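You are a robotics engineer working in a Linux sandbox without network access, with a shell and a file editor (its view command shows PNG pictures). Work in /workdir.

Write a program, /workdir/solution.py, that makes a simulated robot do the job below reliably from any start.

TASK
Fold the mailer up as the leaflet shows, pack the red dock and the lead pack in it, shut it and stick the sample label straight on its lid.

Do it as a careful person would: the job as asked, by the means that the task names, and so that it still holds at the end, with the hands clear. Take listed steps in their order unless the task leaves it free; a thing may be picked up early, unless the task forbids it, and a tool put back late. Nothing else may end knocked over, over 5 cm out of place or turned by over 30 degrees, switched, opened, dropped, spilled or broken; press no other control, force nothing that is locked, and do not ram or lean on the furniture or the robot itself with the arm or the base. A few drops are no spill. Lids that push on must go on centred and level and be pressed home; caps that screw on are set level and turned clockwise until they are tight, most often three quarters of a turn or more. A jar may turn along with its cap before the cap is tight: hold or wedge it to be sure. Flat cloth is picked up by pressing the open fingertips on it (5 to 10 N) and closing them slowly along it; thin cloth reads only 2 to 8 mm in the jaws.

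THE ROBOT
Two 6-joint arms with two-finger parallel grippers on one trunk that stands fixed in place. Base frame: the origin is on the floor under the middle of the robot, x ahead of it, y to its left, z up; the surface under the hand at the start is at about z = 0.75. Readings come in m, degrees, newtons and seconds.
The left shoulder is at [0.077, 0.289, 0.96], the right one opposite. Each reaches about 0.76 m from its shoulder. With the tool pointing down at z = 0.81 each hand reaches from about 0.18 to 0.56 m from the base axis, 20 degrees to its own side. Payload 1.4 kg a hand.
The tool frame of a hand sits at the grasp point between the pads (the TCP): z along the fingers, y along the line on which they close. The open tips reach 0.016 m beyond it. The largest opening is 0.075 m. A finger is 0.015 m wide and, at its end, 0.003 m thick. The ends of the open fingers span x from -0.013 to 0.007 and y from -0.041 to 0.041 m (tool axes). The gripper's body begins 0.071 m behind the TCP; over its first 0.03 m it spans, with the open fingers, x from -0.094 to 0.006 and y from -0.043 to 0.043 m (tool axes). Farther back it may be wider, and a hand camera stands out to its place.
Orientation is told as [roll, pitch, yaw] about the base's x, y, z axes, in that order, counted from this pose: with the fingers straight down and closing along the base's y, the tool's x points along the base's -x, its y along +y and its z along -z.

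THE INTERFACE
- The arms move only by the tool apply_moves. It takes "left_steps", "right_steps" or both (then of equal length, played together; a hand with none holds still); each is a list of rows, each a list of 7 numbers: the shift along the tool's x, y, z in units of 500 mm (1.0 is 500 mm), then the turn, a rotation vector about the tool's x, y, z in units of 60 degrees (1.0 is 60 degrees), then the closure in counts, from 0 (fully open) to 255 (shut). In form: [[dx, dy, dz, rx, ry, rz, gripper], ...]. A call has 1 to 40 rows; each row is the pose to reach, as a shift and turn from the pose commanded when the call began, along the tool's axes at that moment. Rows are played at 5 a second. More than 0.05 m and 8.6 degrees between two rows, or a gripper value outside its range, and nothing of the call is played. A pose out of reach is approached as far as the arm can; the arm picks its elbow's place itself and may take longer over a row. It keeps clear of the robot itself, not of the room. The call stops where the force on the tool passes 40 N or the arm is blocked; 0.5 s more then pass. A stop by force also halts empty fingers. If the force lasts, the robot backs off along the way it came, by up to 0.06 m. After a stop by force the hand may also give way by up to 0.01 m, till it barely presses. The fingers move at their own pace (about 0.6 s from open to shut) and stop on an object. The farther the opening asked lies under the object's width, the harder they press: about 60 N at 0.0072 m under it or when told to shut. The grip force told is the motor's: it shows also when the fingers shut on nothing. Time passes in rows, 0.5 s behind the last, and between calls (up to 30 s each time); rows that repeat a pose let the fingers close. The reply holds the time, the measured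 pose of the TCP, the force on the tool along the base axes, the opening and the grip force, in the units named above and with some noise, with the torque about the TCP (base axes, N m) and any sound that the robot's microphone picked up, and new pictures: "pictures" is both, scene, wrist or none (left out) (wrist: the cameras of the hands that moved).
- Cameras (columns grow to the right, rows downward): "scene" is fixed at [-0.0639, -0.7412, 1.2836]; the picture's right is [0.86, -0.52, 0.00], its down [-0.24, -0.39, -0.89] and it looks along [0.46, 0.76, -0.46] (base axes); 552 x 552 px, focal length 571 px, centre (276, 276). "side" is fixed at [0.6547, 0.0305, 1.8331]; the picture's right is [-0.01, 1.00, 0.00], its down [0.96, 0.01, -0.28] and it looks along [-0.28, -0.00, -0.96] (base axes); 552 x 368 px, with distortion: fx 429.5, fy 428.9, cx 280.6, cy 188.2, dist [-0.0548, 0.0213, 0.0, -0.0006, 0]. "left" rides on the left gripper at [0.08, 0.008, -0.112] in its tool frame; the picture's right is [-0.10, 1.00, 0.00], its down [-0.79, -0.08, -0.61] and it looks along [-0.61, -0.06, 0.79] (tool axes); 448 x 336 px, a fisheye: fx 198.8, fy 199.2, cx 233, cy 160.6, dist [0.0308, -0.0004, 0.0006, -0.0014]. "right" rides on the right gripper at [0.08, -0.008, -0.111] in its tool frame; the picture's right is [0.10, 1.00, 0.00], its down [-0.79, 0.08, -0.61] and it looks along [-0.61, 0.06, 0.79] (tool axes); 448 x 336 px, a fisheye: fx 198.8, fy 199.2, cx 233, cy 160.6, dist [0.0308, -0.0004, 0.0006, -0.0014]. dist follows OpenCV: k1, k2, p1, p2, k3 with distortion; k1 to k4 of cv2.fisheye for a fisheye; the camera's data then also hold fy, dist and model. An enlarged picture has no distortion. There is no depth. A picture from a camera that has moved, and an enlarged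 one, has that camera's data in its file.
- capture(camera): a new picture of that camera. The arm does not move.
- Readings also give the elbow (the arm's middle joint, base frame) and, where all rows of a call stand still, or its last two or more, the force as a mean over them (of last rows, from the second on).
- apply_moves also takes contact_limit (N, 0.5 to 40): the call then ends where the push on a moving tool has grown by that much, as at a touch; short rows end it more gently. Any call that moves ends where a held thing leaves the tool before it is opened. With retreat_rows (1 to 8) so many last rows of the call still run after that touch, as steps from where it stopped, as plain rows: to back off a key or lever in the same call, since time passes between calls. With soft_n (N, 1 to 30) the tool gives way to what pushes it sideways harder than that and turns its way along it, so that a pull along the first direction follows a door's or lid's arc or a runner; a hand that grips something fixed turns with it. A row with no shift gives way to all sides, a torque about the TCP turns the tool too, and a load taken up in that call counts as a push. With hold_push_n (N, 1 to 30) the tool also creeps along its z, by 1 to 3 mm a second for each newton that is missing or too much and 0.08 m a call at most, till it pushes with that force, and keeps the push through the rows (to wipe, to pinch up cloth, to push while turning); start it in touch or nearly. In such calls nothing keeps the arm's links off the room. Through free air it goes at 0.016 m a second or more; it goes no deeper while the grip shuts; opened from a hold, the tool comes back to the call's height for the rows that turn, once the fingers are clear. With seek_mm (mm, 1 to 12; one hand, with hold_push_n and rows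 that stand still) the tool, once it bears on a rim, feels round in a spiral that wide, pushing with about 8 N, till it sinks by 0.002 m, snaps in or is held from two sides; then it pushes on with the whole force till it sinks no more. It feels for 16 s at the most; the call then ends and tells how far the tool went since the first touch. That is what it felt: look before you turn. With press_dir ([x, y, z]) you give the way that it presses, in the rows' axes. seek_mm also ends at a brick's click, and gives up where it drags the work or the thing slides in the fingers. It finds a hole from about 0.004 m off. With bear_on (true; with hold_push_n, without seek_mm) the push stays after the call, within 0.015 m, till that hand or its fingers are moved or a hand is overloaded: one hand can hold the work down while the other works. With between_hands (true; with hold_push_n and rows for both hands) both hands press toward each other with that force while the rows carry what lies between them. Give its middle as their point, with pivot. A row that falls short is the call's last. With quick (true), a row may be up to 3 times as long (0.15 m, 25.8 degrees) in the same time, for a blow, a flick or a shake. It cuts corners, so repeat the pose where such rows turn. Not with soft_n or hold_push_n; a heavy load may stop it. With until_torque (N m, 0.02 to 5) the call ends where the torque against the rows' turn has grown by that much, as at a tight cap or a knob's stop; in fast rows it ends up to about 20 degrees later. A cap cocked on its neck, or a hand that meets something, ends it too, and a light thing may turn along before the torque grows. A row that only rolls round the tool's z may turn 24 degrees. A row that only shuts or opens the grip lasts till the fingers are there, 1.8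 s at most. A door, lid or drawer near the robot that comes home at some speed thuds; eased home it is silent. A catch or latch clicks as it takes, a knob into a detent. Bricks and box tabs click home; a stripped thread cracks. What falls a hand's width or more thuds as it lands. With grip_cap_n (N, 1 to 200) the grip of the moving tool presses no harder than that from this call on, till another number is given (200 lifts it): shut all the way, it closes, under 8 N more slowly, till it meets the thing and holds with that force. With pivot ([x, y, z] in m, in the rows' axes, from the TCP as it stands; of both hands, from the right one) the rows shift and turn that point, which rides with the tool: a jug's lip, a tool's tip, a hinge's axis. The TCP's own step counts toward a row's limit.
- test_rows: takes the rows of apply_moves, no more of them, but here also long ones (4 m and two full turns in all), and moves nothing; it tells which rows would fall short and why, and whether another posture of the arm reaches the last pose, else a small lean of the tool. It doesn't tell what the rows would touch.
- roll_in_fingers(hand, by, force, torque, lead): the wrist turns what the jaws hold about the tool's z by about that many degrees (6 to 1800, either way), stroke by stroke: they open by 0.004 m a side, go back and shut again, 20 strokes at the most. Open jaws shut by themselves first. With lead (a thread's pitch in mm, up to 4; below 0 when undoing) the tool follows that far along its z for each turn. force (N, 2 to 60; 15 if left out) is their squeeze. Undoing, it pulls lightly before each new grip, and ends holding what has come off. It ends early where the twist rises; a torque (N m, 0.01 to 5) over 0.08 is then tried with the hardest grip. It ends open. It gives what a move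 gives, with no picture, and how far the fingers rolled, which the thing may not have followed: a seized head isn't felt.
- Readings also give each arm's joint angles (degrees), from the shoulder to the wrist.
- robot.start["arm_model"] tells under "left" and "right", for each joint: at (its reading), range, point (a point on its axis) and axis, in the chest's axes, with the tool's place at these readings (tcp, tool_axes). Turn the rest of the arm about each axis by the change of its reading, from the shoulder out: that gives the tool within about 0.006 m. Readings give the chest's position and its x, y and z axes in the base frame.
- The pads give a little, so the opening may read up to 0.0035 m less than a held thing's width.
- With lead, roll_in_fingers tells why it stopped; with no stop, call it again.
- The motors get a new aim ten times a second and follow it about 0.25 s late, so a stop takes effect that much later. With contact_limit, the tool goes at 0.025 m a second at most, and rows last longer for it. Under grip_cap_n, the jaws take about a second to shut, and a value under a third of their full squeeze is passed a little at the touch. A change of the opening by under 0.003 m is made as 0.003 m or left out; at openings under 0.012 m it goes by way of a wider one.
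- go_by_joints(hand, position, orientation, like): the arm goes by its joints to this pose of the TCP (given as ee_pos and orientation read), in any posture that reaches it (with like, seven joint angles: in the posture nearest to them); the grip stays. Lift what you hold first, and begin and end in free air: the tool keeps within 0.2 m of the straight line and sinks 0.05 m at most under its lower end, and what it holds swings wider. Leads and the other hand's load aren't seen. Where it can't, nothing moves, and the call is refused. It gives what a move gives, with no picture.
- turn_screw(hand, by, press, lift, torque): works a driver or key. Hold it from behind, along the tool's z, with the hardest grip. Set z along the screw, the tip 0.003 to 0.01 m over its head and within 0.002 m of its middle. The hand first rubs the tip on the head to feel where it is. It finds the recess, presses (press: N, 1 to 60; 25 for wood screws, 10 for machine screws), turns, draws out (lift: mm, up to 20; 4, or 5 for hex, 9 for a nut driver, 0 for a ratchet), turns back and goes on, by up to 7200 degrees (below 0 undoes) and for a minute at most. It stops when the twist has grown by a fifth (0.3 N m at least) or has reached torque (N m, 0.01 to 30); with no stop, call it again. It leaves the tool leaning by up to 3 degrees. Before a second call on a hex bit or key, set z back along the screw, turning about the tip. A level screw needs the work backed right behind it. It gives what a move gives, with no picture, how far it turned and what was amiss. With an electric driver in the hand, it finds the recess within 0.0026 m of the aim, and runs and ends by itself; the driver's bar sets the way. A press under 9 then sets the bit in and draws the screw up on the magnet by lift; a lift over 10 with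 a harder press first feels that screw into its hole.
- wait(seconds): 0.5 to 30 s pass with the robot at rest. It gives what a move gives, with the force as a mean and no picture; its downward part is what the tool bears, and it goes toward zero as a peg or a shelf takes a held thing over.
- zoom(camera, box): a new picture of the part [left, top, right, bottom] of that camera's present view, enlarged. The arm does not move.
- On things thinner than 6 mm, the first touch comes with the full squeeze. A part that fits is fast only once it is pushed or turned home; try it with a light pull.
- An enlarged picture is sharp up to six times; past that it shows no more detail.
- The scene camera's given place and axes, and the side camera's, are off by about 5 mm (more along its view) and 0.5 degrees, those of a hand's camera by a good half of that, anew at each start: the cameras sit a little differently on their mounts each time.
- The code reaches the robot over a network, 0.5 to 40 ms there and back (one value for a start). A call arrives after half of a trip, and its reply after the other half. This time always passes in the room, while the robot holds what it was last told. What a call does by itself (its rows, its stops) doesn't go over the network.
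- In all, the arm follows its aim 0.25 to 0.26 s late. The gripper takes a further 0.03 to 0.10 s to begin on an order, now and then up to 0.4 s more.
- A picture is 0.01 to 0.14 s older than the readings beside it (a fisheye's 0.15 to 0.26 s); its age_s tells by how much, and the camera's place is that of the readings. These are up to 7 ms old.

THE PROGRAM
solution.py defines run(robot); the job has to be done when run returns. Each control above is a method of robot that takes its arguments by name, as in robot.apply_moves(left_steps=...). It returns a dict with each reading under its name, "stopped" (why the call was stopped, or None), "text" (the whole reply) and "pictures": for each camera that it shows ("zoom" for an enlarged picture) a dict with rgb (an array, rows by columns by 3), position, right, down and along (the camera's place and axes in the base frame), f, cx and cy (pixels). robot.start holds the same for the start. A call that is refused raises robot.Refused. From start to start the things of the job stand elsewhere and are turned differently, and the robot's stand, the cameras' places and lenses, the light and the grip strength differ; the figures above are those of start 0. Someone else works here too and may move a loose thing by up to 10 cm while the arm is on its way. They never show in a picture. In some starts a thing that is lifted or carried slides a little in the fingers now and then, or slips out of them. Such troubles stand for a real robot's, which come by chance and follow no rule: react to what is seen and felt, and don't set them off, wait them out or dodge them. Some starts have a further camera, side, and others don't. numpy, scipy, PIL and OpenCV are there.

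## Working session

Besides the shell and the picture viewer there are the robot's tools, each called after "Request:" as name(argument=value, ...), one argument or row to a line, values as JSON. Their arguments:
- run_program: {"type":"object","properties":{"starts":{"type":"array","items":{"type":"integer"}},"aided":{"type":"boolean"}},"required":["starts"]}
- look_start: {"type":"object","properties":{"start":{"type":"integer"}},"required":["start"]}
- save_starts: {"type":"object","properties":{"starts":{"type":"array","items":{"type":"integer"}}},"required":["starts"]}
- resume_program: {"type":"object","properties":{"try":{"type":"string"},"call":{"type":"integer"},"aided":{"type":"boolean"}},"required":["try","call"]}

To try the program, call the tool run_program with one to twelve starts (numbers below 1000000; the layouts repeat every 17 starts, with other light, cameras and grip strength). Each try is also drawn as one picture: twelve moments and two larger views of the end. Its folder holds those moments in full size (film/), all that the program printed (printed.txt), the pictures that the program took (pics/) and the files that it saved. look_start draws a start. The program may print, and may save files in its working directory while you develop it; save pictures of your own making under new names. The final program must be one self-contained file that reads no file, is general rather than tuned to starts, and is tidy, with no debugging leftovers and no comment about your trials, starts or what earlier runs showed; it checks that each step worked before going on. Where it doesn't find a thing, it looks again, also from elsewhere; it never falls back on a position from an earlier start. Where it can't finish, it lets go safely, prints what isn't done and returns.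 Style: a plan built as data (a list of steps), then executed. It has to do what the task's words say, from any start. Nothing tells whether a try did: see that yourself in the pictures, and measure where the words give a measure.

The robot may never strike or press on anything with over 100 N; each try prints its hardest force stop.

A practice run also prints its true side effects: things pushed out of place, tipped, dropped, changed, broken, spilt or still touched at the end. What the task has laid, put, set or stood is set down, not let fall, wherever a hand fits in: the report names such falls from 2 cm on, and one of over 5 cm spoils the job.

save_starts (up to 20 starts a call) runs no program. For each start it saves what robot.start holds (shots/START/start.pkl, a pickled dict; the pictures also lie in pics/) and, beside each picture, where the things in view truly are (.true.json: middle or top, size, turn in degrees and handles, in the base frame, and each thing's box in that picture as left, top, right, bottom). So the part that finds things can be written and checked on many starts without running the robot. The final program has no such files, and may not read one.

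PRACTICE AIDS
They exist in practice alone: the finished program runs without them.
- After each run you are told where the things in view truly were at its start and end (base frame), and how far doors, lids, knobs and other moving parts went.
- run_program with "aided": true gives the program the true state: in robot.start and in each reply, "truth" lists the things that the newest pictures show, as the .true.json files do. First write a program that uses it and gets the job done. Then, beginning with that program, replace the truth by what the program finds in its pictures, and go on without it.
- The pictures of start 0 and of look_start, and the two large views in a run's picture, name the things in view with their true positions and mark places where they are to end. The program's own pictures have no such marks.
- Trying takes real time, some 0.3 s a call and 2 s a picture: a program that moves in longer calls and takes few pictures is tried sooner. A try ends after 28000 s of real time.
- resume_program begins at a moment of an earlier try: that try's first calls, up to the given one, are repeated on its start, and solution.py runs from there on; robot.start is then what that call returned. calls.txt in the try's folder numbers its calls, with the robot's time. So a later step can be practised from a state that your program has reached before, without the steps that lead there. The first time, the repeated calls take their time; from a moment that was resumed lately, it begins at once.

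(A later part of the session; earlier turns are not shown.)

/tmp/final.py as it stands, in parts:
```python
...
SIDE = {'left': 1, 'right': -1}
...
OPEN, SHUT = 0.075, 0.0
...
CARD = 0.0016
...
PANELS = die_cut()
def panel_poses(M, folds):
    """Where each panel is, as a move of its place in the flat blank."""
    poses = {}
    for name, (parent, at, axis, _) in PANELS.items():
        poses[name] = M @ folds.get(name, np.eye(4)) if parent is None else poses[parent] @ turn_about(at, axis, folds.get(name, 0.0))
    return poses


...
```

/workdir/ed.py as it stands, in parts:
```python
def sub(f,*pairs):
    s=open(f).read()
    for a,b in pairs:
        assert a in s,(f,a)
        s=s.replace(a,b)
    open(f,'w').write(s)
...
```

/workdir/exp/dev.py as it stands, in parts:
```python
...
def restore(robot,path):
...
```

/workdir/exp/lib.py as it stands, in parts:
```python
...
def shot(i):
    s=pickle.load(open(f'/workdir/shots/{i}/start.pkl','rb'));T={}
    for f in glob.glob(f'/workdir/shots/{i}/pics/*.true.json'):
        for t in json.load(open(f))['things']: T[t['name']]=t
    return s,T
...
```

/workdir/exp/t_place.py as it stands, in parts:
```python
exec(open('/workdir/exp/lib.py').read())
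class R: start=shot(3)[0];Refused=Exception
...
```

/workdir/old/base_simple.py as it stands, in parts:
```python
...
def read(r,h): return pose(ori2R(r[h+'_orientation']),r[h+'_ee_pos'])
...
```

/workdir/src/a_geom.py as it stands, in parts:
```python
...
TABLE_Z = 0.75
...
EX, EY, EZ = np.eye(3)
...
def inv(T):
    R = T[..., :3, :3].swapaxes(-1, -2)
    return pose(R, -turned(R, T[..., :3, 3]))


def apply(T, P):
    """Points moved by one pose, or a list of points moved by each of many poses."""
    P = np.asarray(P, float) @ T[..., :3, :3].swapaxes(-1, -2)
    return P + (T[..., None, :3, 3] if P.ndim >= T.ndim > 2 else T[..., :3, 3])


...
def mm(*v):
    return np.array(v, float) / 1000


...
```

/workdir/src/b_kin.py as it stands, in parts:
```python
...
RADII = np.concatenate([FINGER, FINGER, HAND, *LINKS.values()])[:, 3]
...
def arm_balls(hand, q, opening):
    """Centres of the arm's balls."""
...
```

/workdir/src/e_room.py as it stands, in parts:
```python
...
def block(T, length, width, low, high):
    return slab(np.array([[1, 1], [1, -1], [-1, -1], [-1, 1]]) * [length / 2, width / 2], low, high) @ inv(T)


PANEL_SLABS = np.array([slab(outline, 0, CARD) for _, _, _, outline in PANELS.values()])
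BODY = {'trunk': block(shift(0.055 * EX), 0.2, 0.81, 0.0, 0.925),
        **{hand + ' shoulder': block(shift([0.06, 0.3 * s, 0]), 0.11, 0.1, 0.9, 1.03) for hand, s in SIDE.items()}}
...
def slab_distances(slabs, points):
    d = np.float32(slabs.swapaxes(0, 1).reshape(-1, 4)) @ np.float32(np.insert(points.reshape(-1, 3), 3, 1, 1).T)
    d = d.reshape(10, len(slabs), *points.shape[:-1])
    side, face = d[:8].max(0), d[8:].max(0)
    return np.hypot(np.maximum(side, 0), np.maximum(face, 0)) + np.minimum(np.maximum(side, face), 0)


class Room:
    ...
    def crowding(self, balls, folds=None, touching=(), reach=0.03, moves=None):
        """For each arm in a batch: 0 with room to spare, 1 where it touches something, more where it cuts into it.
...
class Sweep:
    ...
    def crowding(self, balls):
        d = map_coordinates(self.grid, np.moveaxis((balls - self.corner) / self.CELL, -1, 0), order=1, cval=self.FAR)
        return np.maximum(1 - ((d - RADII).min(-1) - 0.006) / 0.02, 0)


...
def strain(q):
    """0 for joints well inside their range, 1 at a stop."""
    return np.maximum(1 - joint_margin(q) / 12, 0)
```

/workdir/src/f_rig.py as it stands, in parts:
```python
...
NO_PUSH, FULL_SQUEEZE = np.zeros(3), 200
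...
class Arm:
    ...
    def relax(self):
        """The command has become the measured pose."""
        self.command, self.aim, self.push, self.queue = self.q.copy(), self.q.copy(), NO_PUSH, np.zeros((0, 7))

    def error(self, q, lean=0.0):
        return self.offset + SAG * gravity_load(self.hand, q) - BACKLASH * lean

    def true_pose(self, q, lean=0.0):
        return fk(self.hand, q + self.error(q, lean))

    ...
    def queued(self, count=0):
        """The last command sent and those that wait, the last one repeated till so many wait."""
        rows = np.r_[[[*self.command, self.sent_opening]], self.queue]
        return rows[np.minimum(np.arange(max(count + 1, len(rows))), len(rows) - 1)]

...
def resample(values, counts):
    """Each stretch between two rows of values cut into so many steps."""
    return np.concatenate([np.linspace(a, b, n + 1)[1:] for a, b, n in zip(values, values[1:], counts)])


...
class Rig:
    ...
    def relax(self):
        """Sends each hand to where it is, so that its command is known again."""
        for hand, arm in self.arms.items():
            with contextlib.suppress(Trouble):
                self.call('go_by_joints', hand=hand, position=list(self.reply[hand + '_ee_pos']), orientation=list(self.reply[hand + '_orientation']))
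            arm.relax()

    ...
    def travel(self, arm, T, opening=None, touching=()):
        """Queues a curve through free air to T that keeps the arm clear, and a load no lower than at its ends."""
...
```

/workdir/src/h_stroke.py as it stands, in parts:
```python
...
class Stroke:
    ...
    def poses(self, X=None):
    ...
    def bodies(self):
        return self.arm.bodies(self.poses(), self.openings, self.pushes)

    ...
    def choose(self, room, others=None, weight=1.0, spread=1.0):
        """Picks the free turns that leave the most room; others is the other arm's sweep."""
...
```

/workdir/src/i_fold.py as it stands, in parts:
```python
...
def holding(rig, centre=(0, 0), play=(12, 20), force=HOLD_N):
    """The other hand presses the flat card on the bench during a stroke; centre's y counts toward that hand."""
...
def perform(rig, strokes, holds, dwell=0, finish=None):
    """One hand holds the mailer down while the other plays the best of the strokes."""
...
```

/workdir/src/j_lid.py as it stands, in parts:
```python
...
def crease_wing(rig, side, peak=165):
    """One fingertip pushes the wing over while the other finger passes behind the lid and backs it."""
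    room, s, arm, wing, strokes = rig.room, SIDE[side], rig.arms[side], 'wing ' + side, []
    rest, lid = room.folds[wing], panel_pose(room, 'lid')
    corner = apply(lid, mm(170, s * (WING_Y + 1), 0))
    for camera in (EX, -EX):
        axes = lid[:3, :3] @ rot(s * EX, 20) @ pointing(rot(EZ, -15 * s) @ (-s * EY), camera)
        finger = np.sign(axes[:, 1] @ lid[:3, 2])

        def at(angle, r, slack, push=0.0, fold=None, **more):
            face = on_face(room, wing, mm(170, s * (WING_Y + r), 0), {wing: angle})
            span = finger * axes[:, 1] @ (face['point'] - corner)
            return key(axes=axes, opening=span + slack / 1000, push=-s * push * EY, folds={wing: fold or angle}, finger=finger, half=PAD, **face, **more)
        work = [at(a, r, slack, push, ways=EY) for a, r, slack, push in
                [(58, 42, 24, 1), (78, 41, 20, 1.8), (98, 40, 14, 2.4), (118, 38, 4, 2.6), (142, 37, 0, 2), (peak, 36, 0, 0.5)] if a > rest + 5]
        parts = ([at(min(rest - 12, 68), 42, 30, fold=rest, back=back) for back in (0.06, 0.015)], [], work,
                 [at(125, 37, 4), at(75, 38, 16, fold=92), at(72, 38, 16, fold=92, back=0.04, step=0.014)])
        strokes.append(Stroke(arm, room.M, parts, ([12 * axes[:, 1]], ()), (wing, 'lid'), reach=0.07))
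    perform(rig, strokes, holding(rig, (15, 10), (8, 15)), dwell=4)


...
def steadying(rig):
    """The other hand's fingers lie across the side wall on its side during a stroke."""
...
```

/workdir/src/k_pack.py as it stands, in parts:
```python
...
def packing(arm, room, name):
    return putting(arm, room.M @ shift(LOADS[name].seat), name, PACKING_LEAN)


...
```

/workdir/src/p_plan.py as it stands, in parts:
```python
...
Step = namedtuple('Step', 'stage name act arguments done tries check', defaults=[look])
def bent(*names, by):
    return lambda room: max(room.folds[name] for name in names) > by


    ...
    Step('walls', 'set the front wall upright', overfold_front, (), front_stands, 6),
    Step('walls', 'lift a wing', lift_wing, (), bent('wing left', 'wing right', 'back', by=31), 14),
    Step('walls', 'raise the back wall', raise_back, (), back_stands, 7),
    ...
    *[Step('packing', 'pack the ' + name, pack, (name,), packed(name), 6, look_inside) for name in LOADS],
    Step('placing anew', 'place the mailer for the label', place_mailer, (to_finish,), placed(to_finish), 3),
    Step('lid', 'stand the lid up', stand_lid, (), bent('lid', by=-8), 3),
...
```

```bash
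cd /workdir && sed -n '585,602p' runs/106_start129/calls.txt | cut -c1-150; cat src/k_pack.py; cat src/e_room.py
```

```text
585 1037.2 s wait
586 1041.9 s apply_moves
587 1042.0 s capture
588 1042.0 s zoom
589 1044.7 s apply_moves
590 1045.5 s apply_moves
591 1048.4 s apply_moves
592 1050.6 s apply_moves
593 1055.4 s apply_moves
594 1056.6 s apply_moves
595 1056.6 s capture
596 1058.5 s apply_moves
597 1061.2 s apply_moves
598 1061.3 s capture
599 1061.3 s capture
600 1061.5 s zoom
601 1062.8 s wait
602 1064.0 s apply_moves


# ---------------------------------------------------------------- packing
# Where the fingertips take a thing, its width there, the force of the grip, and its seat in the mailer.
Load = namedtuple('Load', 'spot width force seat')
LOADS = {'pack': Load(mm(-10, 0, 10), 0.036, 14, mm(5, -24, 0)), 'dock': Load(mm(-11, 0, 25), 0.04, 25, mm(5, 26, 0))}
PACKING_LEAN = 26


def taking(arm, T, name, lean):
    load = LOADS[name]

    def at(height, slack, **more):
        return key(load.spot + height * EZ, rot(-EY, lean) @ DOWN, load.width + slack, half=NO_PUSH, **more)
    parts = ([at(0.075, 0.024)], [at(0.04, 0.024, step=0.012), at(0, 0.024)], [], [at(0.02, -0.01), at(0.085, -0.01, step=0.014)])
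    return Stroke(arm, T, parts, ([6 * EX], ()), (name, 'tray', 'bench'), reach=0.045)


def take(rig, name):
    """The hand looks at the thing from right above it, and takes it across its short side, leaning as it must in the mailer if it can."""
    room, load, T = rig.room, LOADS[name], located(rig, name)
    room.things.pop(name, None)
    for lean in (PACKING_LEAN, 12, -2, -16):
        if (stroke := best_of([taking(arm, T @ flat_pose(0, 0, turn, 0), name, lean) for arm in rig.arms.values() for turn in (0, 180)], room)).tight < 0.8:
            break
    else:
        forget(room, name)
        raise NoRoom('no hand gets at the ' + name)
    arm = stroke.arm
    log('   plan', arm.hand, lean, round(stroke.tight, 2), stroke.x.round(1))  # DEV
    rig.clear_way(rig.other(arm), stroke.bodies())
    stroke.come(rig)
    stroke.frame = found_again(room, close_up(rig, arm, apply(T, load.spot * EZ)), name, stroke.frame)
    stroke.meet(rig)
    rig.settle(arm, 0.0025, 1)
    rig.grip(arm, load.width - 0.01, load.force)
    arm.load = name, lean
    forget(room, name)
    stroke.leave(rig)
    check_load(rig, arm)


def check_load(rig, arm):
    rig.flush()
    name = arm.load[0]
    log('   load', round(arm.width * 1e3, 1), rig.reply[arm.hand + '_gripper_force'])  # DEV
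    if arm.width < arm.opening + 0.002:
        arm.load = None
        rig.grip(arm, OPEN)
        raise Trouble('the %s is not in the hand' % name)


def carrier(rig, name):
    return next((arm for arm in rig.arms.values() if arm.load and arm.load[0] == name), None)


def putting(arm, T, name, lean):
    """The thing comes in from the side, is set down and let go."""
    load = LOADS[name]

    def at(height, slack=-0.01, aside=0, **more):
        return key(load.spot + [0, aside, height], rot(-EY, lean) @ DOWN, load.width + slack, half=NO_PUSH, **more)
    parts = ([at(0.088, aside=0.12 * arm.s * (lean == PACKING_LEAN)), at(0.085, step=0.02)], [at(0.012, step=0.012)], [at(-0.004, step=0.004)],
             [at(-0.002, 0.009), at(-0.002, 0.009), at(0.085, 0.009, step=0.014)])
    return Stroke(arm, T, parts, ([1 * EX], ()), ('bench',), sure=0.5)


def packing(arm, room, name):
    return putting(arm, room.M @ shift(LOADS[name].seat), name, PACKING_LEAN)


def putting_aside(arm, room):
    """Puts the load on a free place of the bench that the hand reaches at ease, turned away from its shoulder."""
    yaw, reach = (v.ravel() for v in np.meshgrid(np.arange(-60, 61, 5), np.arange(0.3, 0.46, 0.03)))
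    T = flat_pose(*CHAIN[arm.hand][0][0, :2], yaw) @ shift(reach[:, None] * EX)
    slabs = np.array([BODY['trunk'], *room.things.values(), block(room.M @ shift(0.05 * EX), 0.24, 0.2, 0, 0.1)])
    free = np.minimum(room.free_bench(T[:, :3, 3]), slab_distances(slabs, T[:, :3, 3]).min(0))
    bare = copy.copy(room)
    bare.M = None
    tight = np.max([stroke.tightness(np.zeros((len(T), 1)), bare, moves=T).max(0)
                    for stroke in (putting(arm, np.eye(4), *arm.load), taking(arm, np.eye(4), arm.load[0], PACKING_LEAN))], 0)
    return putting(arm, T[(np.minimum(free, 0.075) - abs(yaw) / 6000 - 0.03 * tight ** 4).argmax()], *arm.load)


def set_down(rig, stroke, into_mailer=False):
    arm, name = stroke.arm, stroke.arm.load[0]
    log('   plan', arm.hand, round(stroke.tight, 2), stroke.x.round(1))  # DEV
    rig.clear_way(rig.other(arm), stroke.bodies())
    stroke.come(rig)
    check_load(rig, arm)
    if into_mailer:
        stroke.sight(rig)
    stroke.meet(rig)
    if not stroke.work(rig):
        raise Trouble('the %s does not go down' % name)
    arm.load = None
    stroke.leave(rig)
    note_thing(rig.room, name, stroke.frame)
    rig.grip(arm, OPEN)


def pack(rig, name):
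    """A thing that had to be taken with another lean is first set down where it can be taken anew."""
    if not carrier(rig, name):
        take(rig, name)
    room, arm = rig.room, carrier(rig, name)
    if arm.load[1] != PACKING_LEAN:
        return set_down(rig, putting_aside(arm, room).choose(room))
    stroke = packing(arm, room, name).choose(room)
    if stroke.tight < 0.9 or not make_room(rig, [stroke], stroke.tight):
        set_down(rig, stroke, True)


def look_inside(rig):
    """Notes what lies in its place in the mailer, clear of the wings and the tuck."""
    look(rig)
    room, clues = rig.room, look_down(rig, rig.room.M, 0.02)
    for name in LOADS:
        if not carrier(rig, name) and (T := find_thing(clues, name)) is not None and gap(T, room.M)[0] < 0.15:
            log('   inside', name, ((inv(room.M) @ T)[:2, 3] * 1e3).round(1), yaw_of(inv(room.M) @ T).round(1))  # DEV
            note_thing(room, name, T)
            room.packed.discard(name)
            if (abs(apply(inv(room.M) @ T, SHAPES[name]) - mm(7, 0, 0))[:, :2] < mm(46, 63)).all():
                room.packed.add(name)
                forget(room, name)


def look_at_lid(rig):
    """The open box's rim can pass for a shut lid, but not while the dock is to be seen."""
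    room = rig.room
    look(rig)
    if room.folds['lid'] > 80 and find_thing(look_down(rig, room.M, 0.02), 'dock') is not None:
        room.folds['lid'], room.worked = 0.0, dict(SHUT_LID)
        look(rig)
# ---------------------------------------------------------------- room for the arms
def slab(outline, low, high):
    """The bounding planes of a convex outline that is thick from low to high."""
    corners = cv2.convexHull(np.float32(outline)[:, :2] * 1000)
    corners = cv2.approxPolyDP(corners, 1.5, True)[:, 0] / 1000
    sides = np.insert(ConvexHull(corners).equations, 2, 0, 1)
    return np.r_[np.resize(sides, (8, 4)), [[0, 0, 1, -high], [0, 0, -1, low]]]


def block(T, length, width, low, high):
    return slab(np.array([[1, 1], [1, -1], [-1, -1], [-1, 1]]) * [length / 2, width / 2], low, high) @ inv(T)


PANEL_SLABS = np.array([slab(outline, 0, CARD) for _, _, _, outline in PANELS.values()])
BODY = {'trunk': block(shift(0.055 * EX), 0.2, 0.81, 0.0, 0.925),
        **{hand + ' shoulder': block(shift([0.06, 0.3 * s, 0]), 0.11, 0.1, 0.9, 1.03) for hand, s in SIDE.items()}}
BENCH_CORNER, BENCH_CELL = np.array([0.0, -0.8, TABLE_Z]), 0.008
WANTED = np.clip(0.15 * FROM_TIP, 0.002, 0.015)


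def slab_distances(slabs, points):
    d = np.float32(slabs.swapaxes(0, 1).reshape(-1, 4)) @ np.float32(np.insert(points.reshape(-1, 3), 3, 1, 1).T)
    d = d.reshape(10, len(slabs), *points.shape[:-1])
    side, face = d[:8].max(0), d[8:].max(0)
    return np.hypot(np.maximum(side, 0), np.maximum(face, 0)) + np.minimum(np.maximum(side, face), 0)


class Room:
    """The mailer as it was last seen, and what else stands on the bench."""

    def __init__(self):
        self.M, self.folds, self.worked, self.tried, self.righted = None, {}, {}, Counter(), Counter()
        self.places, self.things, self.bench, self.unseen = {}, {}, None, BODY['trunk']
        self.clicked, self.packed, self.carried, self.wing_arm = set(), set(), 0, None
        self.placed, self.label, self.pressed = set(), None, False

    def free_bench(self, points):
        return map_coordinates(self.bench, np.moveaxis((points - BENCH_CORNER) / BENCH_CELL, -1, 0)[:2], order=1, mode='nearest')

    def crowding(self, balls, folds=None, touching=(), reach=0.03, moves=None):
        """For each arm in a batch: 0 with room to spare, 1 where it touches something, more where it cuts into it.

        The last bit of the fingers may touch what is named in touching. moves shifts the mailer, for each arm anew."""
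        names, slabs, near = ['bench', 'unseen', *BODY, *self.things], [], balls[:, :-4]
        d = [near[None, ..., 2] - TABLE_Z - CARD, slab_distances(np.array([self.unseen, *BODY.values(), *self.things.values()]), near)]
        if self.M is not None:
            for k, (name, T) in enumerate(panel_poses(self.M, {**self.folds, **(folds or {})}).items()):
                if T[2, 2] < 0.999 or abs(T[2, 3] - TABLE_Z) > 0.002:
                    names.append(name)
                    slabs.append(PANEL_SLABS[k] @ inv(T))
        if slabs:
            d.append(slab_distances(np.array(slabs), near if moves is None else apply(inv(moves), near)))
        d = np.concatenate(d) - RADII[:-4]
        for k, name in enumerate(names):
            if name in touching:
                d[k][:, FROM_TIP[:-4] < (0.015 if name == 'bench' else reach)] = 1
        return np.maximum(1 - d.min(0) / WANTED[:-4], 0).max(1)


class Sweep:
    """The space that an arm takes up, as a grid of distances."""
    CELL, FAR = 0.008, 0.075

    def __init__(self, balls):
        balls = np.c_[balls.reshape(-1, 3), np.resize(RADII, balls.size // 3)]
        balls = balls[np.unique(np.round(balls / [0.004, 0.004, 0.004, 0.001]), axis=0, return_index=True)[1]]
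        self.corner = balls[:, :3].min(0) - 0.135
        self.grid = np.full(np.ceil((balls[:, :3].max(0) + 0.135 - self.corner) / self.CELL).astype(int), self.FAR, np.float32)
        for *centre, radius in balls:
            at, n = (centre - self.corner) / self.CELL, (radius + self.FAR) / self.CELL
            window = tuple(slice(int(c - n) + 1, int(c + n) + 1) for c in at)
            x, y, z = (np.float32((np.arange(w.start, w.stop) - c) * self.CELL) ** 2 for w, c in zip(window, at))
            np.minimum(self.grid[window], np.sqrt(x[:, None, None] + y[:, None] + z) - np.float32(radius), out=self.grid[window])

    def crowding(self, balls):
        d = map_coordinates(self.grid, np.moveaxis((balls - self.corner) / self.CELL, -1, 0), order=1, cval=self.FAR)
        return np.maximum(1 - ((d - RADII).min(-1) - 0.006) / 0.02, 0)


def near_trunk(balls):
    """0 for a hand that is well clear of the trunk, 1 where the robot would refuse the command."""
    hand = slice(len(RADII) - sum(map(len, LINKS.values())))
    return np.maximum(1.6 - (slab_distances(BODY['trunk'][None], balls[:, hand])[0] - RADII[hand]).min(1) / 0.018, 0)


def strain(q):
    """0 for joints well inside their range, 1 at a stop."""
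    return np.maximum(1 - joint_margin(q) / 12, 0)
```

```bash
cd /workdir && sed -n 1,290p src/f_rig.py
```

```text
# ---------------------------------------------------------------- motion
NO_PUSH, FULL_SQUEEZE = np.zeros(3), 200
LEANS = rot(unit(RANDOM.standard_normal((1500, 3))), np.linspace(0, 45, 1500))


class Arm:
    """One arm: its readings, its command, and how its true pose differs from what is read."""

    def __init__(self, hand, reading):
        self.hand, self.s = hand, SIDE[hand]
        self.offset, self.lean, self.mount = np.zeros(6), np.zeros(6), np.eye(4)
        self.opening, self.sent_opening, self.at_work, self.load = OPEN, OPEN, False, None
        self.update(reading)
        self.relax()

    def update(self, reading):
        h = self.hand
        self.told = pose(tool_axes(*reading[h + '_orientation']), reading[h + '_ee_pos']) @ TIP
        self.q = ik(h, self.told)
        self.width = reading[h + '_gripper_width']
        self.force = np.array(reading[h + '_contact_force'], float)

    def relax(self):
        """The command has become the measured pose."""
        self.command, self.aim, self.push, self.queue = self.q.copy(), self.q.copy(), NO_PUSH, np.zeros((0, 7))

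    def error(self, q, lean=0.0):
        return self.offset + SAG * gravity_load(self.hand, q) - BACKLASH * lean

    def true_pose(self, q, lean=0.0):
        return fk(self.hand, q + self.error(q, lean))

    @property
    def pose(self):
        return self.true_pose(self.q, self.lean)

    @property
    def goal(self):
        return self.true_pose(self.aim)

    def solve(self, T):
        """Joint readings at which the hand truly is at T."""
        q = ik(self.hand, T)
        return q - self.error(q)

    def within_reach(self, T, margin=8):
        """T, leaned about the fingertips no more than the arm needs, or None."""
        leaned = pose(LEANS @ T[:3, :3], T[:3, 3])
        fine = joint_margin(self.solve(leaned)) > margin
        return leaned[fine.argmax()] if fine.any() else None

    def bodies(self, T=None, opening=None, push=None):
        """The arm's balls where it truly is and where its command lies."""
        T, opening, push = (self.goal, self.opening, self.push) if T is None else (T, opening, push)
        q = self.solve(T)
        return arm_balls(self.hand, np.stack([ik(self.hand, T), q + give(self.hand, q, push)]), opening)

    def commands(self, q, openings, pushes):
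        """The joint command for each step of a way: led by friction and by the push."""
        leans, last = [], self.aim if self.push.any() or len(self.queue) else self.q
        for step in q:
            self.lean = np.clip(self.lean + (step - last) / np.radians(0.2), -1, 1)
            leans.append(self.lean)
            last = step
        self.aim, self.push, self.opening = q[-1], pushes[-1], openings[-1]
        return np.c_[q + (0.85 * FRICTION + BACKLASH) * np.array(leans) + give(self.hand, q, pushes), openings]

    def queued(self, count=0):
        """The last command sent and those that wait, the last one repeated till so many wait."""
        rows = np.r_[[[*self.command, self.sent_opening]], self.queue]
        return rows[np.minimum(np.arange(max(count + 1, len(rows))), len(rows) - 1)]

    def rows(self, count):
        """Takes so many commands off the queue, as rows."""
        commands, self.queue = self.queued(count)[1:count + 1], self.queue[count:]
        D = TIP @ inv(fk(self.hand, self.command)) @ fk(self.hand, commands[:, :6]) @ inv(TIP)
        self.command, self.sent_opening = commands[-1, :6], commands[-1, 6]
        closure = np.clip(255 * (1 - commands[:, 6] / OPEN), 0, 255)
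        return np.c_[D[:, :3, 3] / 0.5, np.degrees(log_rot(D[:, :3, :3])) / 60, closure].tolist()


def resample(values, counts):
    """Each stretch between two rows of values cut into so many steps."""
    return np.concatenate([np.linspace(a, b, n + 1)[1:] for a, b, n in zip(values, values[1:], counts)])


def steps_for(poses, step, turn):
    distance, angle = gap(poses[:-1], poses[1:])
    return np.ceil(np.maximum(np.maximum(distance / step, angle / turn), 1e-6)).astype(int)


class Rig:
    """Both arms, the cameras and the room."""

    def __init__(self, robot):
        self.robot, self.reply, self.room, self.clicks, self.squeeze = robot, robot.start, Room(), 0, FULL_SQUEEZE
        self.arms = {hand: Arm(hand, robot.start) for hand in SIDE}
        self.left, self.right = self.arms.values()

    def other(self, arm):
        return self.right if arm is self.left else self.left

    def call(self, name, **arguments):
        try:
            reply = getattr(self.robot, name)(**arguments)
        except self.robot.Refused as refusal:
            if name == 'apply_moves':
                self.relax()
            raise Trouble('a call was refused: %s' % refusal) from None
        if 'left_ee_pos' in reply:
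            for line in reply['text'].split('\n'):  # DEV
                if line and not line.startswith(('t:', 'left_', 'right_', 'chest', 'left joints', 'right joints', 'stops so')):  # DEV
                    log('   !', self.robot.n, line[:170])  # DEV
            self.reply = reply
            self.clicks += len(re.findall('heard:.*click', reply['text']))
            for arm in self.arms.values():
                arm.update(reply)
        return reply

    def enqueue(self, arm, commands):
        """Queues joint commands in rows that are short enough, as early as the other arm's queue leaves room for them."""
        other, commands = self.other(arm), np.r_[arm.queued()[-1:], commands]
        for step, turn in ((0.046, 8.2), (0.049, 8.5)):
            commands = np.r_[commands[:1], resample(commands, steps_for(fk(arm.hand, commands[:, :6]) @ inv(TIP), step, turn))]
        commands = commands[1:]
        start, theirs = len(arm.queue), other.queue[len(arm.queue):]
        if len(theirs):
            mine, theirs = arm_balls(arm.hand, commands[:, :6], commands[:, 6]), arm_balls(other.hand, theirs[:, :6], theirs[:, 6])
            apart = np.array([(norm(theirs[:, :, None] - balls) - RADII[:, None] - RADII).min((1, 2)) for balls in mine])
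            row, their_row = np.nonzero(apart < np.minimum(0.03, apart[:, -1:] - 0.003))
            start += min(max(their_row - row + 3, default=0), len(theirs))
        arm.queue = np.r_[arm.queued(start)[1:], commands]

    def flush(self):
        """Plays all that is queued. Card that gives way between the fingers ends a call and drops both commands, but not the move."""
        while count := min(40, max(len(arm.queue) for arm in self.arms.values())):
            queues = {arm: arm.queued() for arm in self.arms.values()}
            reply = self.call('apply_moves', **{arm.hand + '_steps': arm.rows(count) for arm in queues if len(arm.queue)}, grip_cap_n=self.squeeze)
            if gave_way := re.search(r'row (\d+).*left the tool', reply['stopped'] or ''):
                for arm in queues:
                    arm.command, arm.queue = arm.q.copy(), arm.queue[:0]
                for arm, queue in queues.items():
                    self.enqueue(arm, queue[min(int(gave_way[1]), len(queue) - 1):])
            elif reply['stopped'] or 'out of reach' in reply['text']:
                self.relax()
                raise Trouble('a move fell short: %s' % (reply['stopped'] or 'out of reach'))

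    def relax(self):
        """Sends each hand to where it is, so that its command is known again."""
        for hand, arm in self.arms.items():
            with contextlib.suppress(Trouble):
                self.call('go_by_joints', hand=hand, position=list(self.reply[hand + '_ee_pos']), orientation=list(self.reply[hand + '_orientation']))
            arm.relax()

    def wait(self, seconds):
        self.flush()
        self.call('wait', seconds=seconds)

    def move(self, arm, poses, opening=None, push=NO_PUSH, step=0.028, turn=5.0):
        """Queues straight lines through the poses, leaning a little at the end of its reach."""
        poses = np.r_[[arm.goal], np.reshape(poses, (-1, 4, 4))]
        for k in np.nonzero(joint_margin(arm.solve(poses)) < 1.5)[0]:
            if k and (leaned := arm.within_reach(poses[k], 2.5)) is not None and gap(leaned, poses[k])[1] < 8:
                poses[k] = leaned
        extras = np.zeros((len(poses), 7))
        extras[0], extras[1:, 0], extras[1:, 1:] = [arm.opening, *wrench(arm.push)], arm.opening if opening is None else opening, wrench(push)
        change, swing = np.diff(extras, axis=0), np.degrees(abs(np.diff(arm.solve(poses), axis=0))).max(1)
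        counts = np.ceil(np.max([steps_for(poses, step, turn), norm(change[:, 1:4] / [2.5, 2.5, 5.5]), abs(change[:, 0]) / 0.014, swing / 6], 0)).astype(int)
        q = arm.solve(np.concatenate([blend(A, B, np.arange(1, n + 1) / n) for A, B, n in zip(poses, poses[1:], counts)]))
        if joint_margin(q).min() < 1:
            raise Trouble('the %s hand cannot reach %s' % (arm.hand, np.round(poses[-1, :3, 3], 2)))
        extras = resample(extras, counts)
        self.enqueue(arm, arm.commands(q, extras[:, 0], extras[:, 1:]))

    def travel(self, arm, T, opening=None, touching=()):
        """Queues a curve through free air to T that keeps the arm clear, and a load no lower than at its ends."""
        opening = arm.opening if opening is None else opening
        first, last, others = arm.aim, arm.solve(T), Sweep(self.other(arm).bodies())
        if joint_margin(last) < 1:
            raise Trouble('the %s hand cannot reach %s' % (arm.hand, np.round(T[:3, 3], 2)))
        scale = np.radians([12, 12, 15, 15, 15, 20])

        def curve(X, t):
            t = t[:, None]
            return first + (last - first) * t + 3 * t * (1 - t) * scale * ((1 - t) * X[:, None, :6] + t * X[:, None, 6:])

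        def opening_at(t):
            return arm.opening + (opening - arm.opening) * np.clip(3 * t - 1, 0, 1)

        def tightness(X):
            t = (1 - np.cos(np.linspace(0, np.pi, 22))) / 2
            q = curve(X, t)
            balls = arm_balls(arm.hand, q + arm.error((first + last) / 2), opening_at(t))
            balls = balls.reshape(-1, *balls.shape[2:])
            tight = np.maximum(self.room.crowding(balls, touching=touching), others.crowding(balls)).reshape(len(X), -1)
            tips = balls[:, 0].reshape(len(X), -1, 3)
            away = np.minimum(norm(tips - tips[:, :1]), norm(tips - tips[:, -1:]))
            loose = self.room.crowding(balls - np.clip(0.3 * away, 0, 0.02).reshape(-1, 1, 1) * EZ, touching=touching).reshape(len(X), -1)
            sunk = bool(arm.load) * (tips[:, [0, -1], 2].min(1, keepdims=True) - tips[..., 2]) / 0.018
            return np.max([tight, 0.6 * np.minimum(loose, 1.5), strain(q), sunk], 0)

        def cost(X):
            tight = tightness(X)
            return (tight ** 2).max(1) + (tight ** 2).mean(1) + 0.01 * (X ** 2).sum(1)
        x = np.zeros(12)
        straight = tightness(x[None])[0]
        if straight.max() > max(0.3, straight[0], straight[-1]) + 0.05:
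            x = search(cost, 12, count=24, rounds=6)[1]
            if tightness(x[None]).max() > max(0.92, straight[0] + 0.1):
                raise Trouble('no way for the %s hand to %s' % (arm.hand, np.round(T[:3, 3], 2)))
        t = np.linspace(0, 1, 41)
        distance, angle = gap(*(lambda P: (P[:-1], P[1:]))(fk(arm.hand, curve(x[None], t)[0])))
        length = np.r_[0, np.cumsum(np.maximum(distance / 0.038, angle / 7.0) + 1e-6)]
        n = int(np.ceil(length[-1])) + 1
        even = np.arange(1, n + 1) / n
        t = np.interp(length[-1] * (even - 0.1 * np.sin(2 * np.pi * even) / np.pi), length, t)
        self.enqueue(arm, arm.commands(curve(x[None], t)[0], opening_at(t), np.zeros((n, 3))))

    def free_pose(self, arm, T, others=None):
        """The pose nearest to T in which the arm has room, or None."""
        T = arm.within_reach(T)
        if T is None:
            return None
        others = others or Sweep(self.other(arm).bodies())

        def poses(X):
            return shift(0.02 * X[..., :3]) @ T @ pose(rv(0.2 * X[..., 3:]), np.zeros(3))

        def tightness(X):
            q = ik(arm.hand, poses(X))
            balls = arm_balls(arm.hand, q, OPEN)
            return np.max([strain(q - arm.offset), self.room.crowding(balls), others.crowding(balls)], 0)
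        if tightness(np.zeros((1, 6))) < 0.4:
            return T
        x = search(lambda X: 30 * tightness(X) ** 2 + (X ** 2).sum(1), 6, count=30, rounds=5)[1]
        return poses(x) if tightness(x[None]) < 0.6 else None

    def rise(self, arm, height=0.05):
        """Draws the hand back along its fingers and upward."""
        T = arm.goal
        T = shift(height * unit(EZ - T[:3, 2])) @ T
        leaned = arm.within_reach(T, 3)
        self.move(arm, T if leaned is None else leaned, step=0.015)

    def clear_way(self, arm, bodies):
        """Sends the arm toward its home if it stands where the other one is to go."""
        sweep = Sweep(bodies)
        if sweep.crowding(arm.bodies()).max() > 0:
            T = self.free_pose(arm, home_pose(arm), sweep)
            self.travel(arm, home_pose(arm) if T is None else T)

    def grip(self, arm, opening, squeeze=FULL_SQUEEZE):
        """The squeeze holds till the next grip."""
        self.flush()
        self.squeeze = squeeze
        self.move(arm, [arm.goal] * 3, opening, arm.push)
        self.flush()

    def calm(self, arm):
        """Queues a rest that is long enough for a sharp picture."""
        self.move(arm, [arm.goal] * 3)

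    def settle(self, arm, tolerance=0.0012, tries=3):
        """Nudges each joint until the hand is where it was sent."""
        self.flush()
        for _ in range(tries):
            if gap(arm.pose, arm.goal)[0] < tolerance:
                break
            miss = arm.aim + BACKLASH * arm.lean - arm.q
            onward = miss * arm.lean > 0
            back = ~onward & (np.abs(miss) > np.radians([0.3, 0.15, 0.17, 0.3, 0.4, 0.6]))
            arm.lean = np.where(back, np.sign(miss), arm.lean)
            lead = arm.command + miss * (onward | back) + back * (1.5 * FRICTION + 2 * BACKLASH) * arm.lean
            self.enqueue(arm, [[*lead, arm.opening]])
            self.flush()

    def hand_view(self, arm, box=None):
        """A picture from a hand at rest, placed by the arm's true pose."""
        self.flush()
        if box is None:
            view = View(self.call('capture', camera=arm.hand)['pictures'][arm.hand])
        else:
            view = View(self.call('zoom', camera=arm.hand, box=list(box))['pictures']['zoom'])
        view.T = arm.pose @ arm.mount @ inv(arm.told) @ view.told
        return view
```

```bash
cd /workdir && cat > exp/t_tr.py <<'E'
import sys
exec(open('/workdir/exp/lib.py').read())
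class R: start=shot(3)[0];Refused=Exception
for n in (586,589,591,592,593):
    rig,_=restore(R,'106_start129@%d'%n)
    a=rig.left
    print(n,((inv(rig.room.M)@a.pose)[:3,3]*1e3).round(),np.degrees(a.q).round(),len(a.queue),rig.room.crowding(a.bodies(a.pose,a.opening,NO_PUSH)))
rig,_=restore(R,'106_start129@592');a=rig.left;room=rig.room
rig2,_=restore(R,'106_start129@593')
for k in range(4):
    a.relax()
    st=packing(a,room,'pack').choose(room)
    rig.travel(a,st.poses()[0],st.openings[0])
    Q=resample(a.queued(),[4]*len(a.queue))
    balls=arm_balls('left',Q[:,:6]+a.error(Q[:,:6]),Q[:,6])
    c=room.crowding(balls)
    print(len(a.queue),c.max().round(2),c.argmax(),(apply(inv(room.M),balls[c.argmax(),0])*1e3).round())
    T=panel_poses(room.M,room.folds)
    for name in ('wing left','wing right','tuck','lid'):
        d=slab_distances((PANEL_SLABS[list(PANELS).index(name)]@inv(T[name]))[None],balls)[0]-RADII
        print('   ',name,(d.min()*1e3).round(1),np.unravel_index(d.argmin(),d.shape))
print((apply(inv(room.M),balls[::4,0])*1e3).round())
E
python3 exp/t_tr.py; sed -n 1,60p src/b_kin.py | grep -n "FINGER\|LINKS\|RADII\|FROM_TIP\|HAND" 
```

```text
586 [  58. -229.   82.] [ 47.  60.  44.  51.  79. -20.] 0 [0. 0.]
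589 [  59. -228.   13.] [ 46.  64.  53.  38.  79. -20.] 0 [2.635 0.013]
591 [  58. -227.    5.] [ 46.  64.  54.  37.  79. -20.] 0 [6.349 8.152]
592 [  60. -228.   84.] [ 46.  62.  41.  53.  79. -20.] 0 [0. 0.]
593 [ -7. -24.  91.] [ 38.  18. 113.  28. 103.  35.] 0 [0. 0.]
12 0.0 0 [  72. -214.   91.]
    wing left 43.4 (np.int64(33), np.int64(13))
    wing right 12.2 (np.int64(19), np.int64(4))
    tuck 55.0 (np.int64(20), np.int64(14))
    lid 44.2 (np.int64(18), np.int64(0))
14 0.43 42 [ 66.  65. 141.]
    wing left 1.1 (np.int64(42), np.int64(0))
    wing right 3.3 (np.int64(27), np.int64(0))
    tuck 22.7 (np.int64(31), np.int64(6))
    lid 45.1 (np.int64(26), np.int64(0))
13 0.0 0 [  75. -217.   93.]
    wing left 7.5 (np.int64(40), np.int64(4))
    wing right 16.6 (np.int64(27), np.int64(19))
    tuck 16.4 (np.int64(25), np.int64(4))
    lid 59.7 (np.int64(47), np.int64(23))
13 0.0 0 [  71. -216.   94.]
    wing left 40.4 (np.int64(36), np.int64(4))
    wing right 15.0 (np.int64(21), np.int64(4))
    tuck 69.2 (np.int64(24), np.int64(14))
    lid 63.6 (np.int64(41), np.int64(4))
[[  71. -216.   94.]
 [  70. -200.  119.]
 [  67. -172.  133.]
 [  60. -141.  139.]
 [  52. -107.  141.]
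 [  43.  -70.  139.]
 [  33.  -32.  135.]
 [  23.    4.  129.]
 [  14.   36.  122.]
 [   6.   61.  116.]
 [   1.   80.  111.]
 [  -4.   94.  107.]
 [  -7.  104.  104.]]
```

```bash
cd /workdir && grep -n "\.load\b" src/*.py | cut -c1-140; grep -n "SHAPES" src/g_zsurvey.py | head -3 | cut -c1-220; sed -n '/^def box_corners/,/^SHAPES/p' src/g_zsurvey.py | head; sed -n 1,30p src/g_zsurvey.py
```

```text
src/f_rig.py:12:        self.opening, self.sent_opening, self.at_work, self.load = OPEN, OPEN, False, None
src/f_rig.py:199:            sunk = bool(arm.load) * (tips[:, [0, -1], 2].min(1, keepdims=True) - tips[..., 2]) / 0.018
src/g_track.py:240:            if not arm.load and (T := watch_pose(rig, arm, swing)) is not None:
src/g_zsurvey.py:134:            rig.travel(arm, home_pose(arm) @ pose(rot(EZ, swing * arm.s), np.zeros(3)), None if arm.load else OPEN)
src/g_zsurvey.py:169:    arm = rig.other(arm) if arm.load else arm
src/g_zsurvey.py:170:    if not rig.other(arm).load and (above := rig.free_pose(arm, T @ pose(DOWN, mm(20, 0, 190)))) is not None:
src/i_fold.py:75:    rig.move(arm, arm.goal, None if arm.load else min(arm.width + 0.016, OPEN))
src/i_fold.py:316:            if not arm.load and rig.room.folds[panel] > least and rig.room.folds['lid' if panel == 'front' else 'back'] < 
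src/k_pack.py:37:    arm.load = name, lean
src/k_pack.py:45:    name = arm.load[0]
src/k_pack.py:48:        arm.load = None
src/k_pack.py:54:    return next((arm for arm in rig.arms.values() if arm.load and arm.load[0] == name), None)
src/k_pack.py:81:                    for stroke in (putting(arm, np.eye(4), *arm.load), taking(arm, np.eye(4), arm.load[0], PACKING_LEAN))],
src/k_pack.py:82:    return putting(arm, T[(np.minimum(free, 0.075) - abs(yaw) / 6000 - 0.03 * tight ** 4).argmax()], *arm.load)
src/k_pack.py:86:    arm, name = stroke.arm, stroke.arm.load[0]
src/k_pack.py:96:    arm.load = None
src/k_pack.py:107:    if arm.load[1] != PACKING_LEAN:
src/l_label.py:110:        arm.load = ('label', grasp) if arm.width < 0.004 else None
src/l_label.py:130:    stroke = laying(arm, room, arm.load[1]).choose(room)
src/l_label.py:136:    arm.load = None
src/l_label.py:148:    stroke = laying(arm, rig.room, arm.load[1])
src/l_label.py:152:    arm.load = None
src/p_plan.py:123:            elif arm.load:
49:SHAPES = {'tray': np.r_[tier(196, 106, 0), tier(196, 106, 12)], 'pack': np.r_[tier(70, 36, 3), tier(70, 36, 23)],
51:LOOKS = {'dock': [(SHAPES['dock'], reds, too_brown)], 'label': [(SHAPES['label'], sheets, off_feeder)],
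110:    length, width, height = SHAPES[name].max(0)
# ---------------------------------------------------------------- the other things
# Each has a frame on the bench, with x along its long side.
def tier(length, width, z):
    return np.array([[x * length / 2, y * width / 2, z] for x in (-1, 1) for y in (-1, 1)]) / 1000


def reds(view):
    return [view.smooth[..., 0] > level * view.smooth[..., 1:].max(-1) + 5 for level in (1.25, 1.55, 1.9)]


def whites(view):
    low, high = view.smooth.min(-1), view.smooth.max(-1)
    return [(low > level) & (low > 0.72 * high) for level in (70, 100, 130, 160, 195)]


def sheets(view):
    """What is white, with and without narrow strips, such as the feeder's shiny bar."""
    masks, width = whites(view), 2 * round(0.0045 * view.f[0] / max(view.T[2, 3] - TABLE_Z - 0.06, 0.08)) + 1
    for mask in map(np.uint8, masks[:]):
        cv2.drawContours(mask, cv2.findContours(mask, cv2.RETR_EXTERNAL, cv2.CHAIN_APPROX_NONE)[0], -1, 1, cv2.FILLED)
        disc = cv2.getStructuringElement(cv2.MORPH_ELLIPSE, (width, width))
        masks.append(mask & cv2.dilate(cv2.morphologyEx(mask, cv2.MORPH_OPEN, disc), np.ones((3, 3)), iterations=width // 12) > 0)
    return masks


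def tint(view, T, xs, ys, z):
    return view.colours(view.project(apply(T, [mm(x, y, z) for x in xs for y in ys]))).mean(0) + 1


def too_brown(view, T):
```

```bash
cd /workdir && PYTHONPATH=. python3 - <<'E'
from ed import *
block('src/e_room.py',"    def crowding(self, balls, folds=None","        for k, name in enumerate(names):",'''    def distances(self, points, folds=None, moves=None):
        """The names of all that stands about, and how far each is from the points. moves shifts the mailer, for each row of points anew."""
        names, slabs = ['bench', 'unseen', *BODY, *self.things], []
        d = [points[None, ..., 2] - TABLE_Z - CARD, slab_distances(np.array([self.unseen, *BODY.values(), *self.things.values()]), points)]
        if self.M is not None:
            for k, (name, T) in enumerate(panel_poses(self.M, {**self.folds, **(folds or {})}).items()):
                if T[2, 2] < 0.999 or abs(T[2, 3] - TABLE_Z) > 0.002:
                    names.append(name)
                    slabs.append(PANEL_SLABS[k] @ inv(T))
        if slabs:
            d.append(slab_distances(np.array(slabs), points if moves is None else apply(inv(moves), points)))
        return names, np.concatenate(d)

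    def crowding(self, balls, folds=None, touching=(), reach=0.03, moves=None):
        """For each arm in a batch: 0 with room to spare, 1 where it touches something, more where it cuts into it.

        The last bit of the fingers may touch what is named in touching."""
        names, d = self.distances(balls[:, :-4], folds, moves)
        d = d - RADII[:-4]
''')
sub('src/f_rig.py',
("        self.opening, self.sent_opening, self.at_work, self.load = OPEN, OPEN, False, None\n",
 "        self.opening, self.sent_opening, self.at_work = OPEN, OPEN, False\n        self.load, self.load_line = None, None      # what it carries, and points along its middle in the hand's frame\n"),
("""            sunk = bool(arm.load) * (tips[:, [0, -1], 2].min(1, keepdims=True) - tips[..., 2]) / 0.018
            return np.max([tight, 0.6 * np.minimum(loose, 1.5), strain(q), sunk], 0)
""","""            parts = [tight, 0.6 * np.minimum(loose, 1.5), strain(q)]
            if arm.load:
                parts.append((tips[:, [0, -1], 2].min(1, keepdims=True) - tips[..., 2]) / 0.018)
            if arm.load and arm.load_line is not None:
                line = apply(arm.true_pose(q.reshape(-1, 6)), arm.load_line[None])
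                parts.append(0.9 * np.tanh((0.05 - self.room.distances(line)[1].min((0, 2))) / 0.02).reshape(len(X), -1))
            return np.max(parts, 0)
"""),
("that keeps the arm clear, and a load no lower than at its ends.","that keeps the arm and its load clear, and the load no lower than at its ends."))
sub('src/k_pack.py',("    arm.load = name, lean\n","    arm.load, arm.load_line = (name, lean), apply(inv(arm.goal) @ stroke.frame, [mm(x, 0, 0) + load.spot * EZ for x in (-20, 0, 20)])\n"))
sub('src/l_label.py',("        arm.load = ('label', grasp) if arm.width < 0.004 else None\n","        arm.load, arm.load_line = ('label', grasp) if arm.width < 0.004 else None, None\n"))
sub('src/j_lid.py',("    perform(rig, strokes, holding(rig, (15, 10), (8, 15)), dwell=4)","    perform(rig, strokes, steadying(rig) if room.packed else holding(rig, (15, 10), (8, 15)), dwell=4)"))
sub('src/p_plan.py',("    Step('placing anew',","    *[Step('packing', 'crease the %s wing anew' % side, crease_wing, (side,), bent('wing ' + side, by=84), 3) for side in SIDE],\n    Step('placing anew',"))
E
sed -n '/^def apply/,/^def /p' src/a_geom.py; sed -n '/^SHAPES/,/^LOOKS/p' src/g_zsurvey.py | cut -c1-200
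sed -i 's/^rig2,_=.*/a.load_line=apply(inv(pose(rot(-EY,26)@DOWN,LOADS["pack"].spot)),[mm(x,0,10) for x in (-20,0,20)])/' exp/t_tr.py; sed -i 's/^for n in (586.*/for n in ():/' exp/t_tr.py; python3 exp/t_tr.py | head -20
```

```text
def apply(T, P):
    """Points moved by one pose, or a list of points moved by each of many poses."""
    P = np.asarray(P, float) @ T[..., :3, :3].swapaxes(-1, -2)
    return P + (T[..., None, :3, 3] if P.ndim >= T.ndim > 2 else T[..., :3, 3])


def blend(A, B, t):
SHAPES = {'tray': np.r_[tier(196, 106, 0), tier(196, 106, 12)], 'pack': np.r_[tier(70, 36, 3), tier(70, 36, 23)],
          'dock': np.r_[tier(60, 40, 9), tier(55, 30, 43)[:2], tier(55, 29, 52)[2:]], 'label': tier(80, 60, 75)}
LOOKS = {'dock': [(SHAPES['dock'], reds, too_brown)], 'label': [(SHAPES['label'], sheets, off_feeder)],
15 0.0 0 [  74. -215.   94.]
    wing left 51.1 (np.int64(59), np.int64(23))
    wing right 51.2 (np.int64(0), np.int64(40))
    tuck 68.3 (np.int64(21), np.int64(4))
    lid 63.1 (np.int64(59), np.int64(23))
18 0.0 0 [  78. -216.   92.]
    wing left 33.3 (np.int64(64), np.int64(23))
    wing right 49.9 (np.int64(0), np.int64(40))
    tuck 51.8 (np.int64(49), np.int64(19))
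    lid 61.4 (np.int64(69), np.int64(23))
18 0.0 0 [  78. -216.   91.]
    wing left 24.3 (np.int64(63), np.int64(23))
    wing right 48.0 (np.int64(9), np.int64(40))
    tuck 34.7 (np.int64(49), np.int64(20))
    lid 49.7 (np.int64(49), np.int64(19))
19 0.0 0 [  77. -216.   92.]
    wing left 33.7 (np.int64(66), np.int64(23))
    wing right 44.9 (np.int64(5), np.int64(40))
    tuck 48.6 (np.int64(52), np.int64(19))
    lid 62.5 (np.int64(73), np.int64(23))
```

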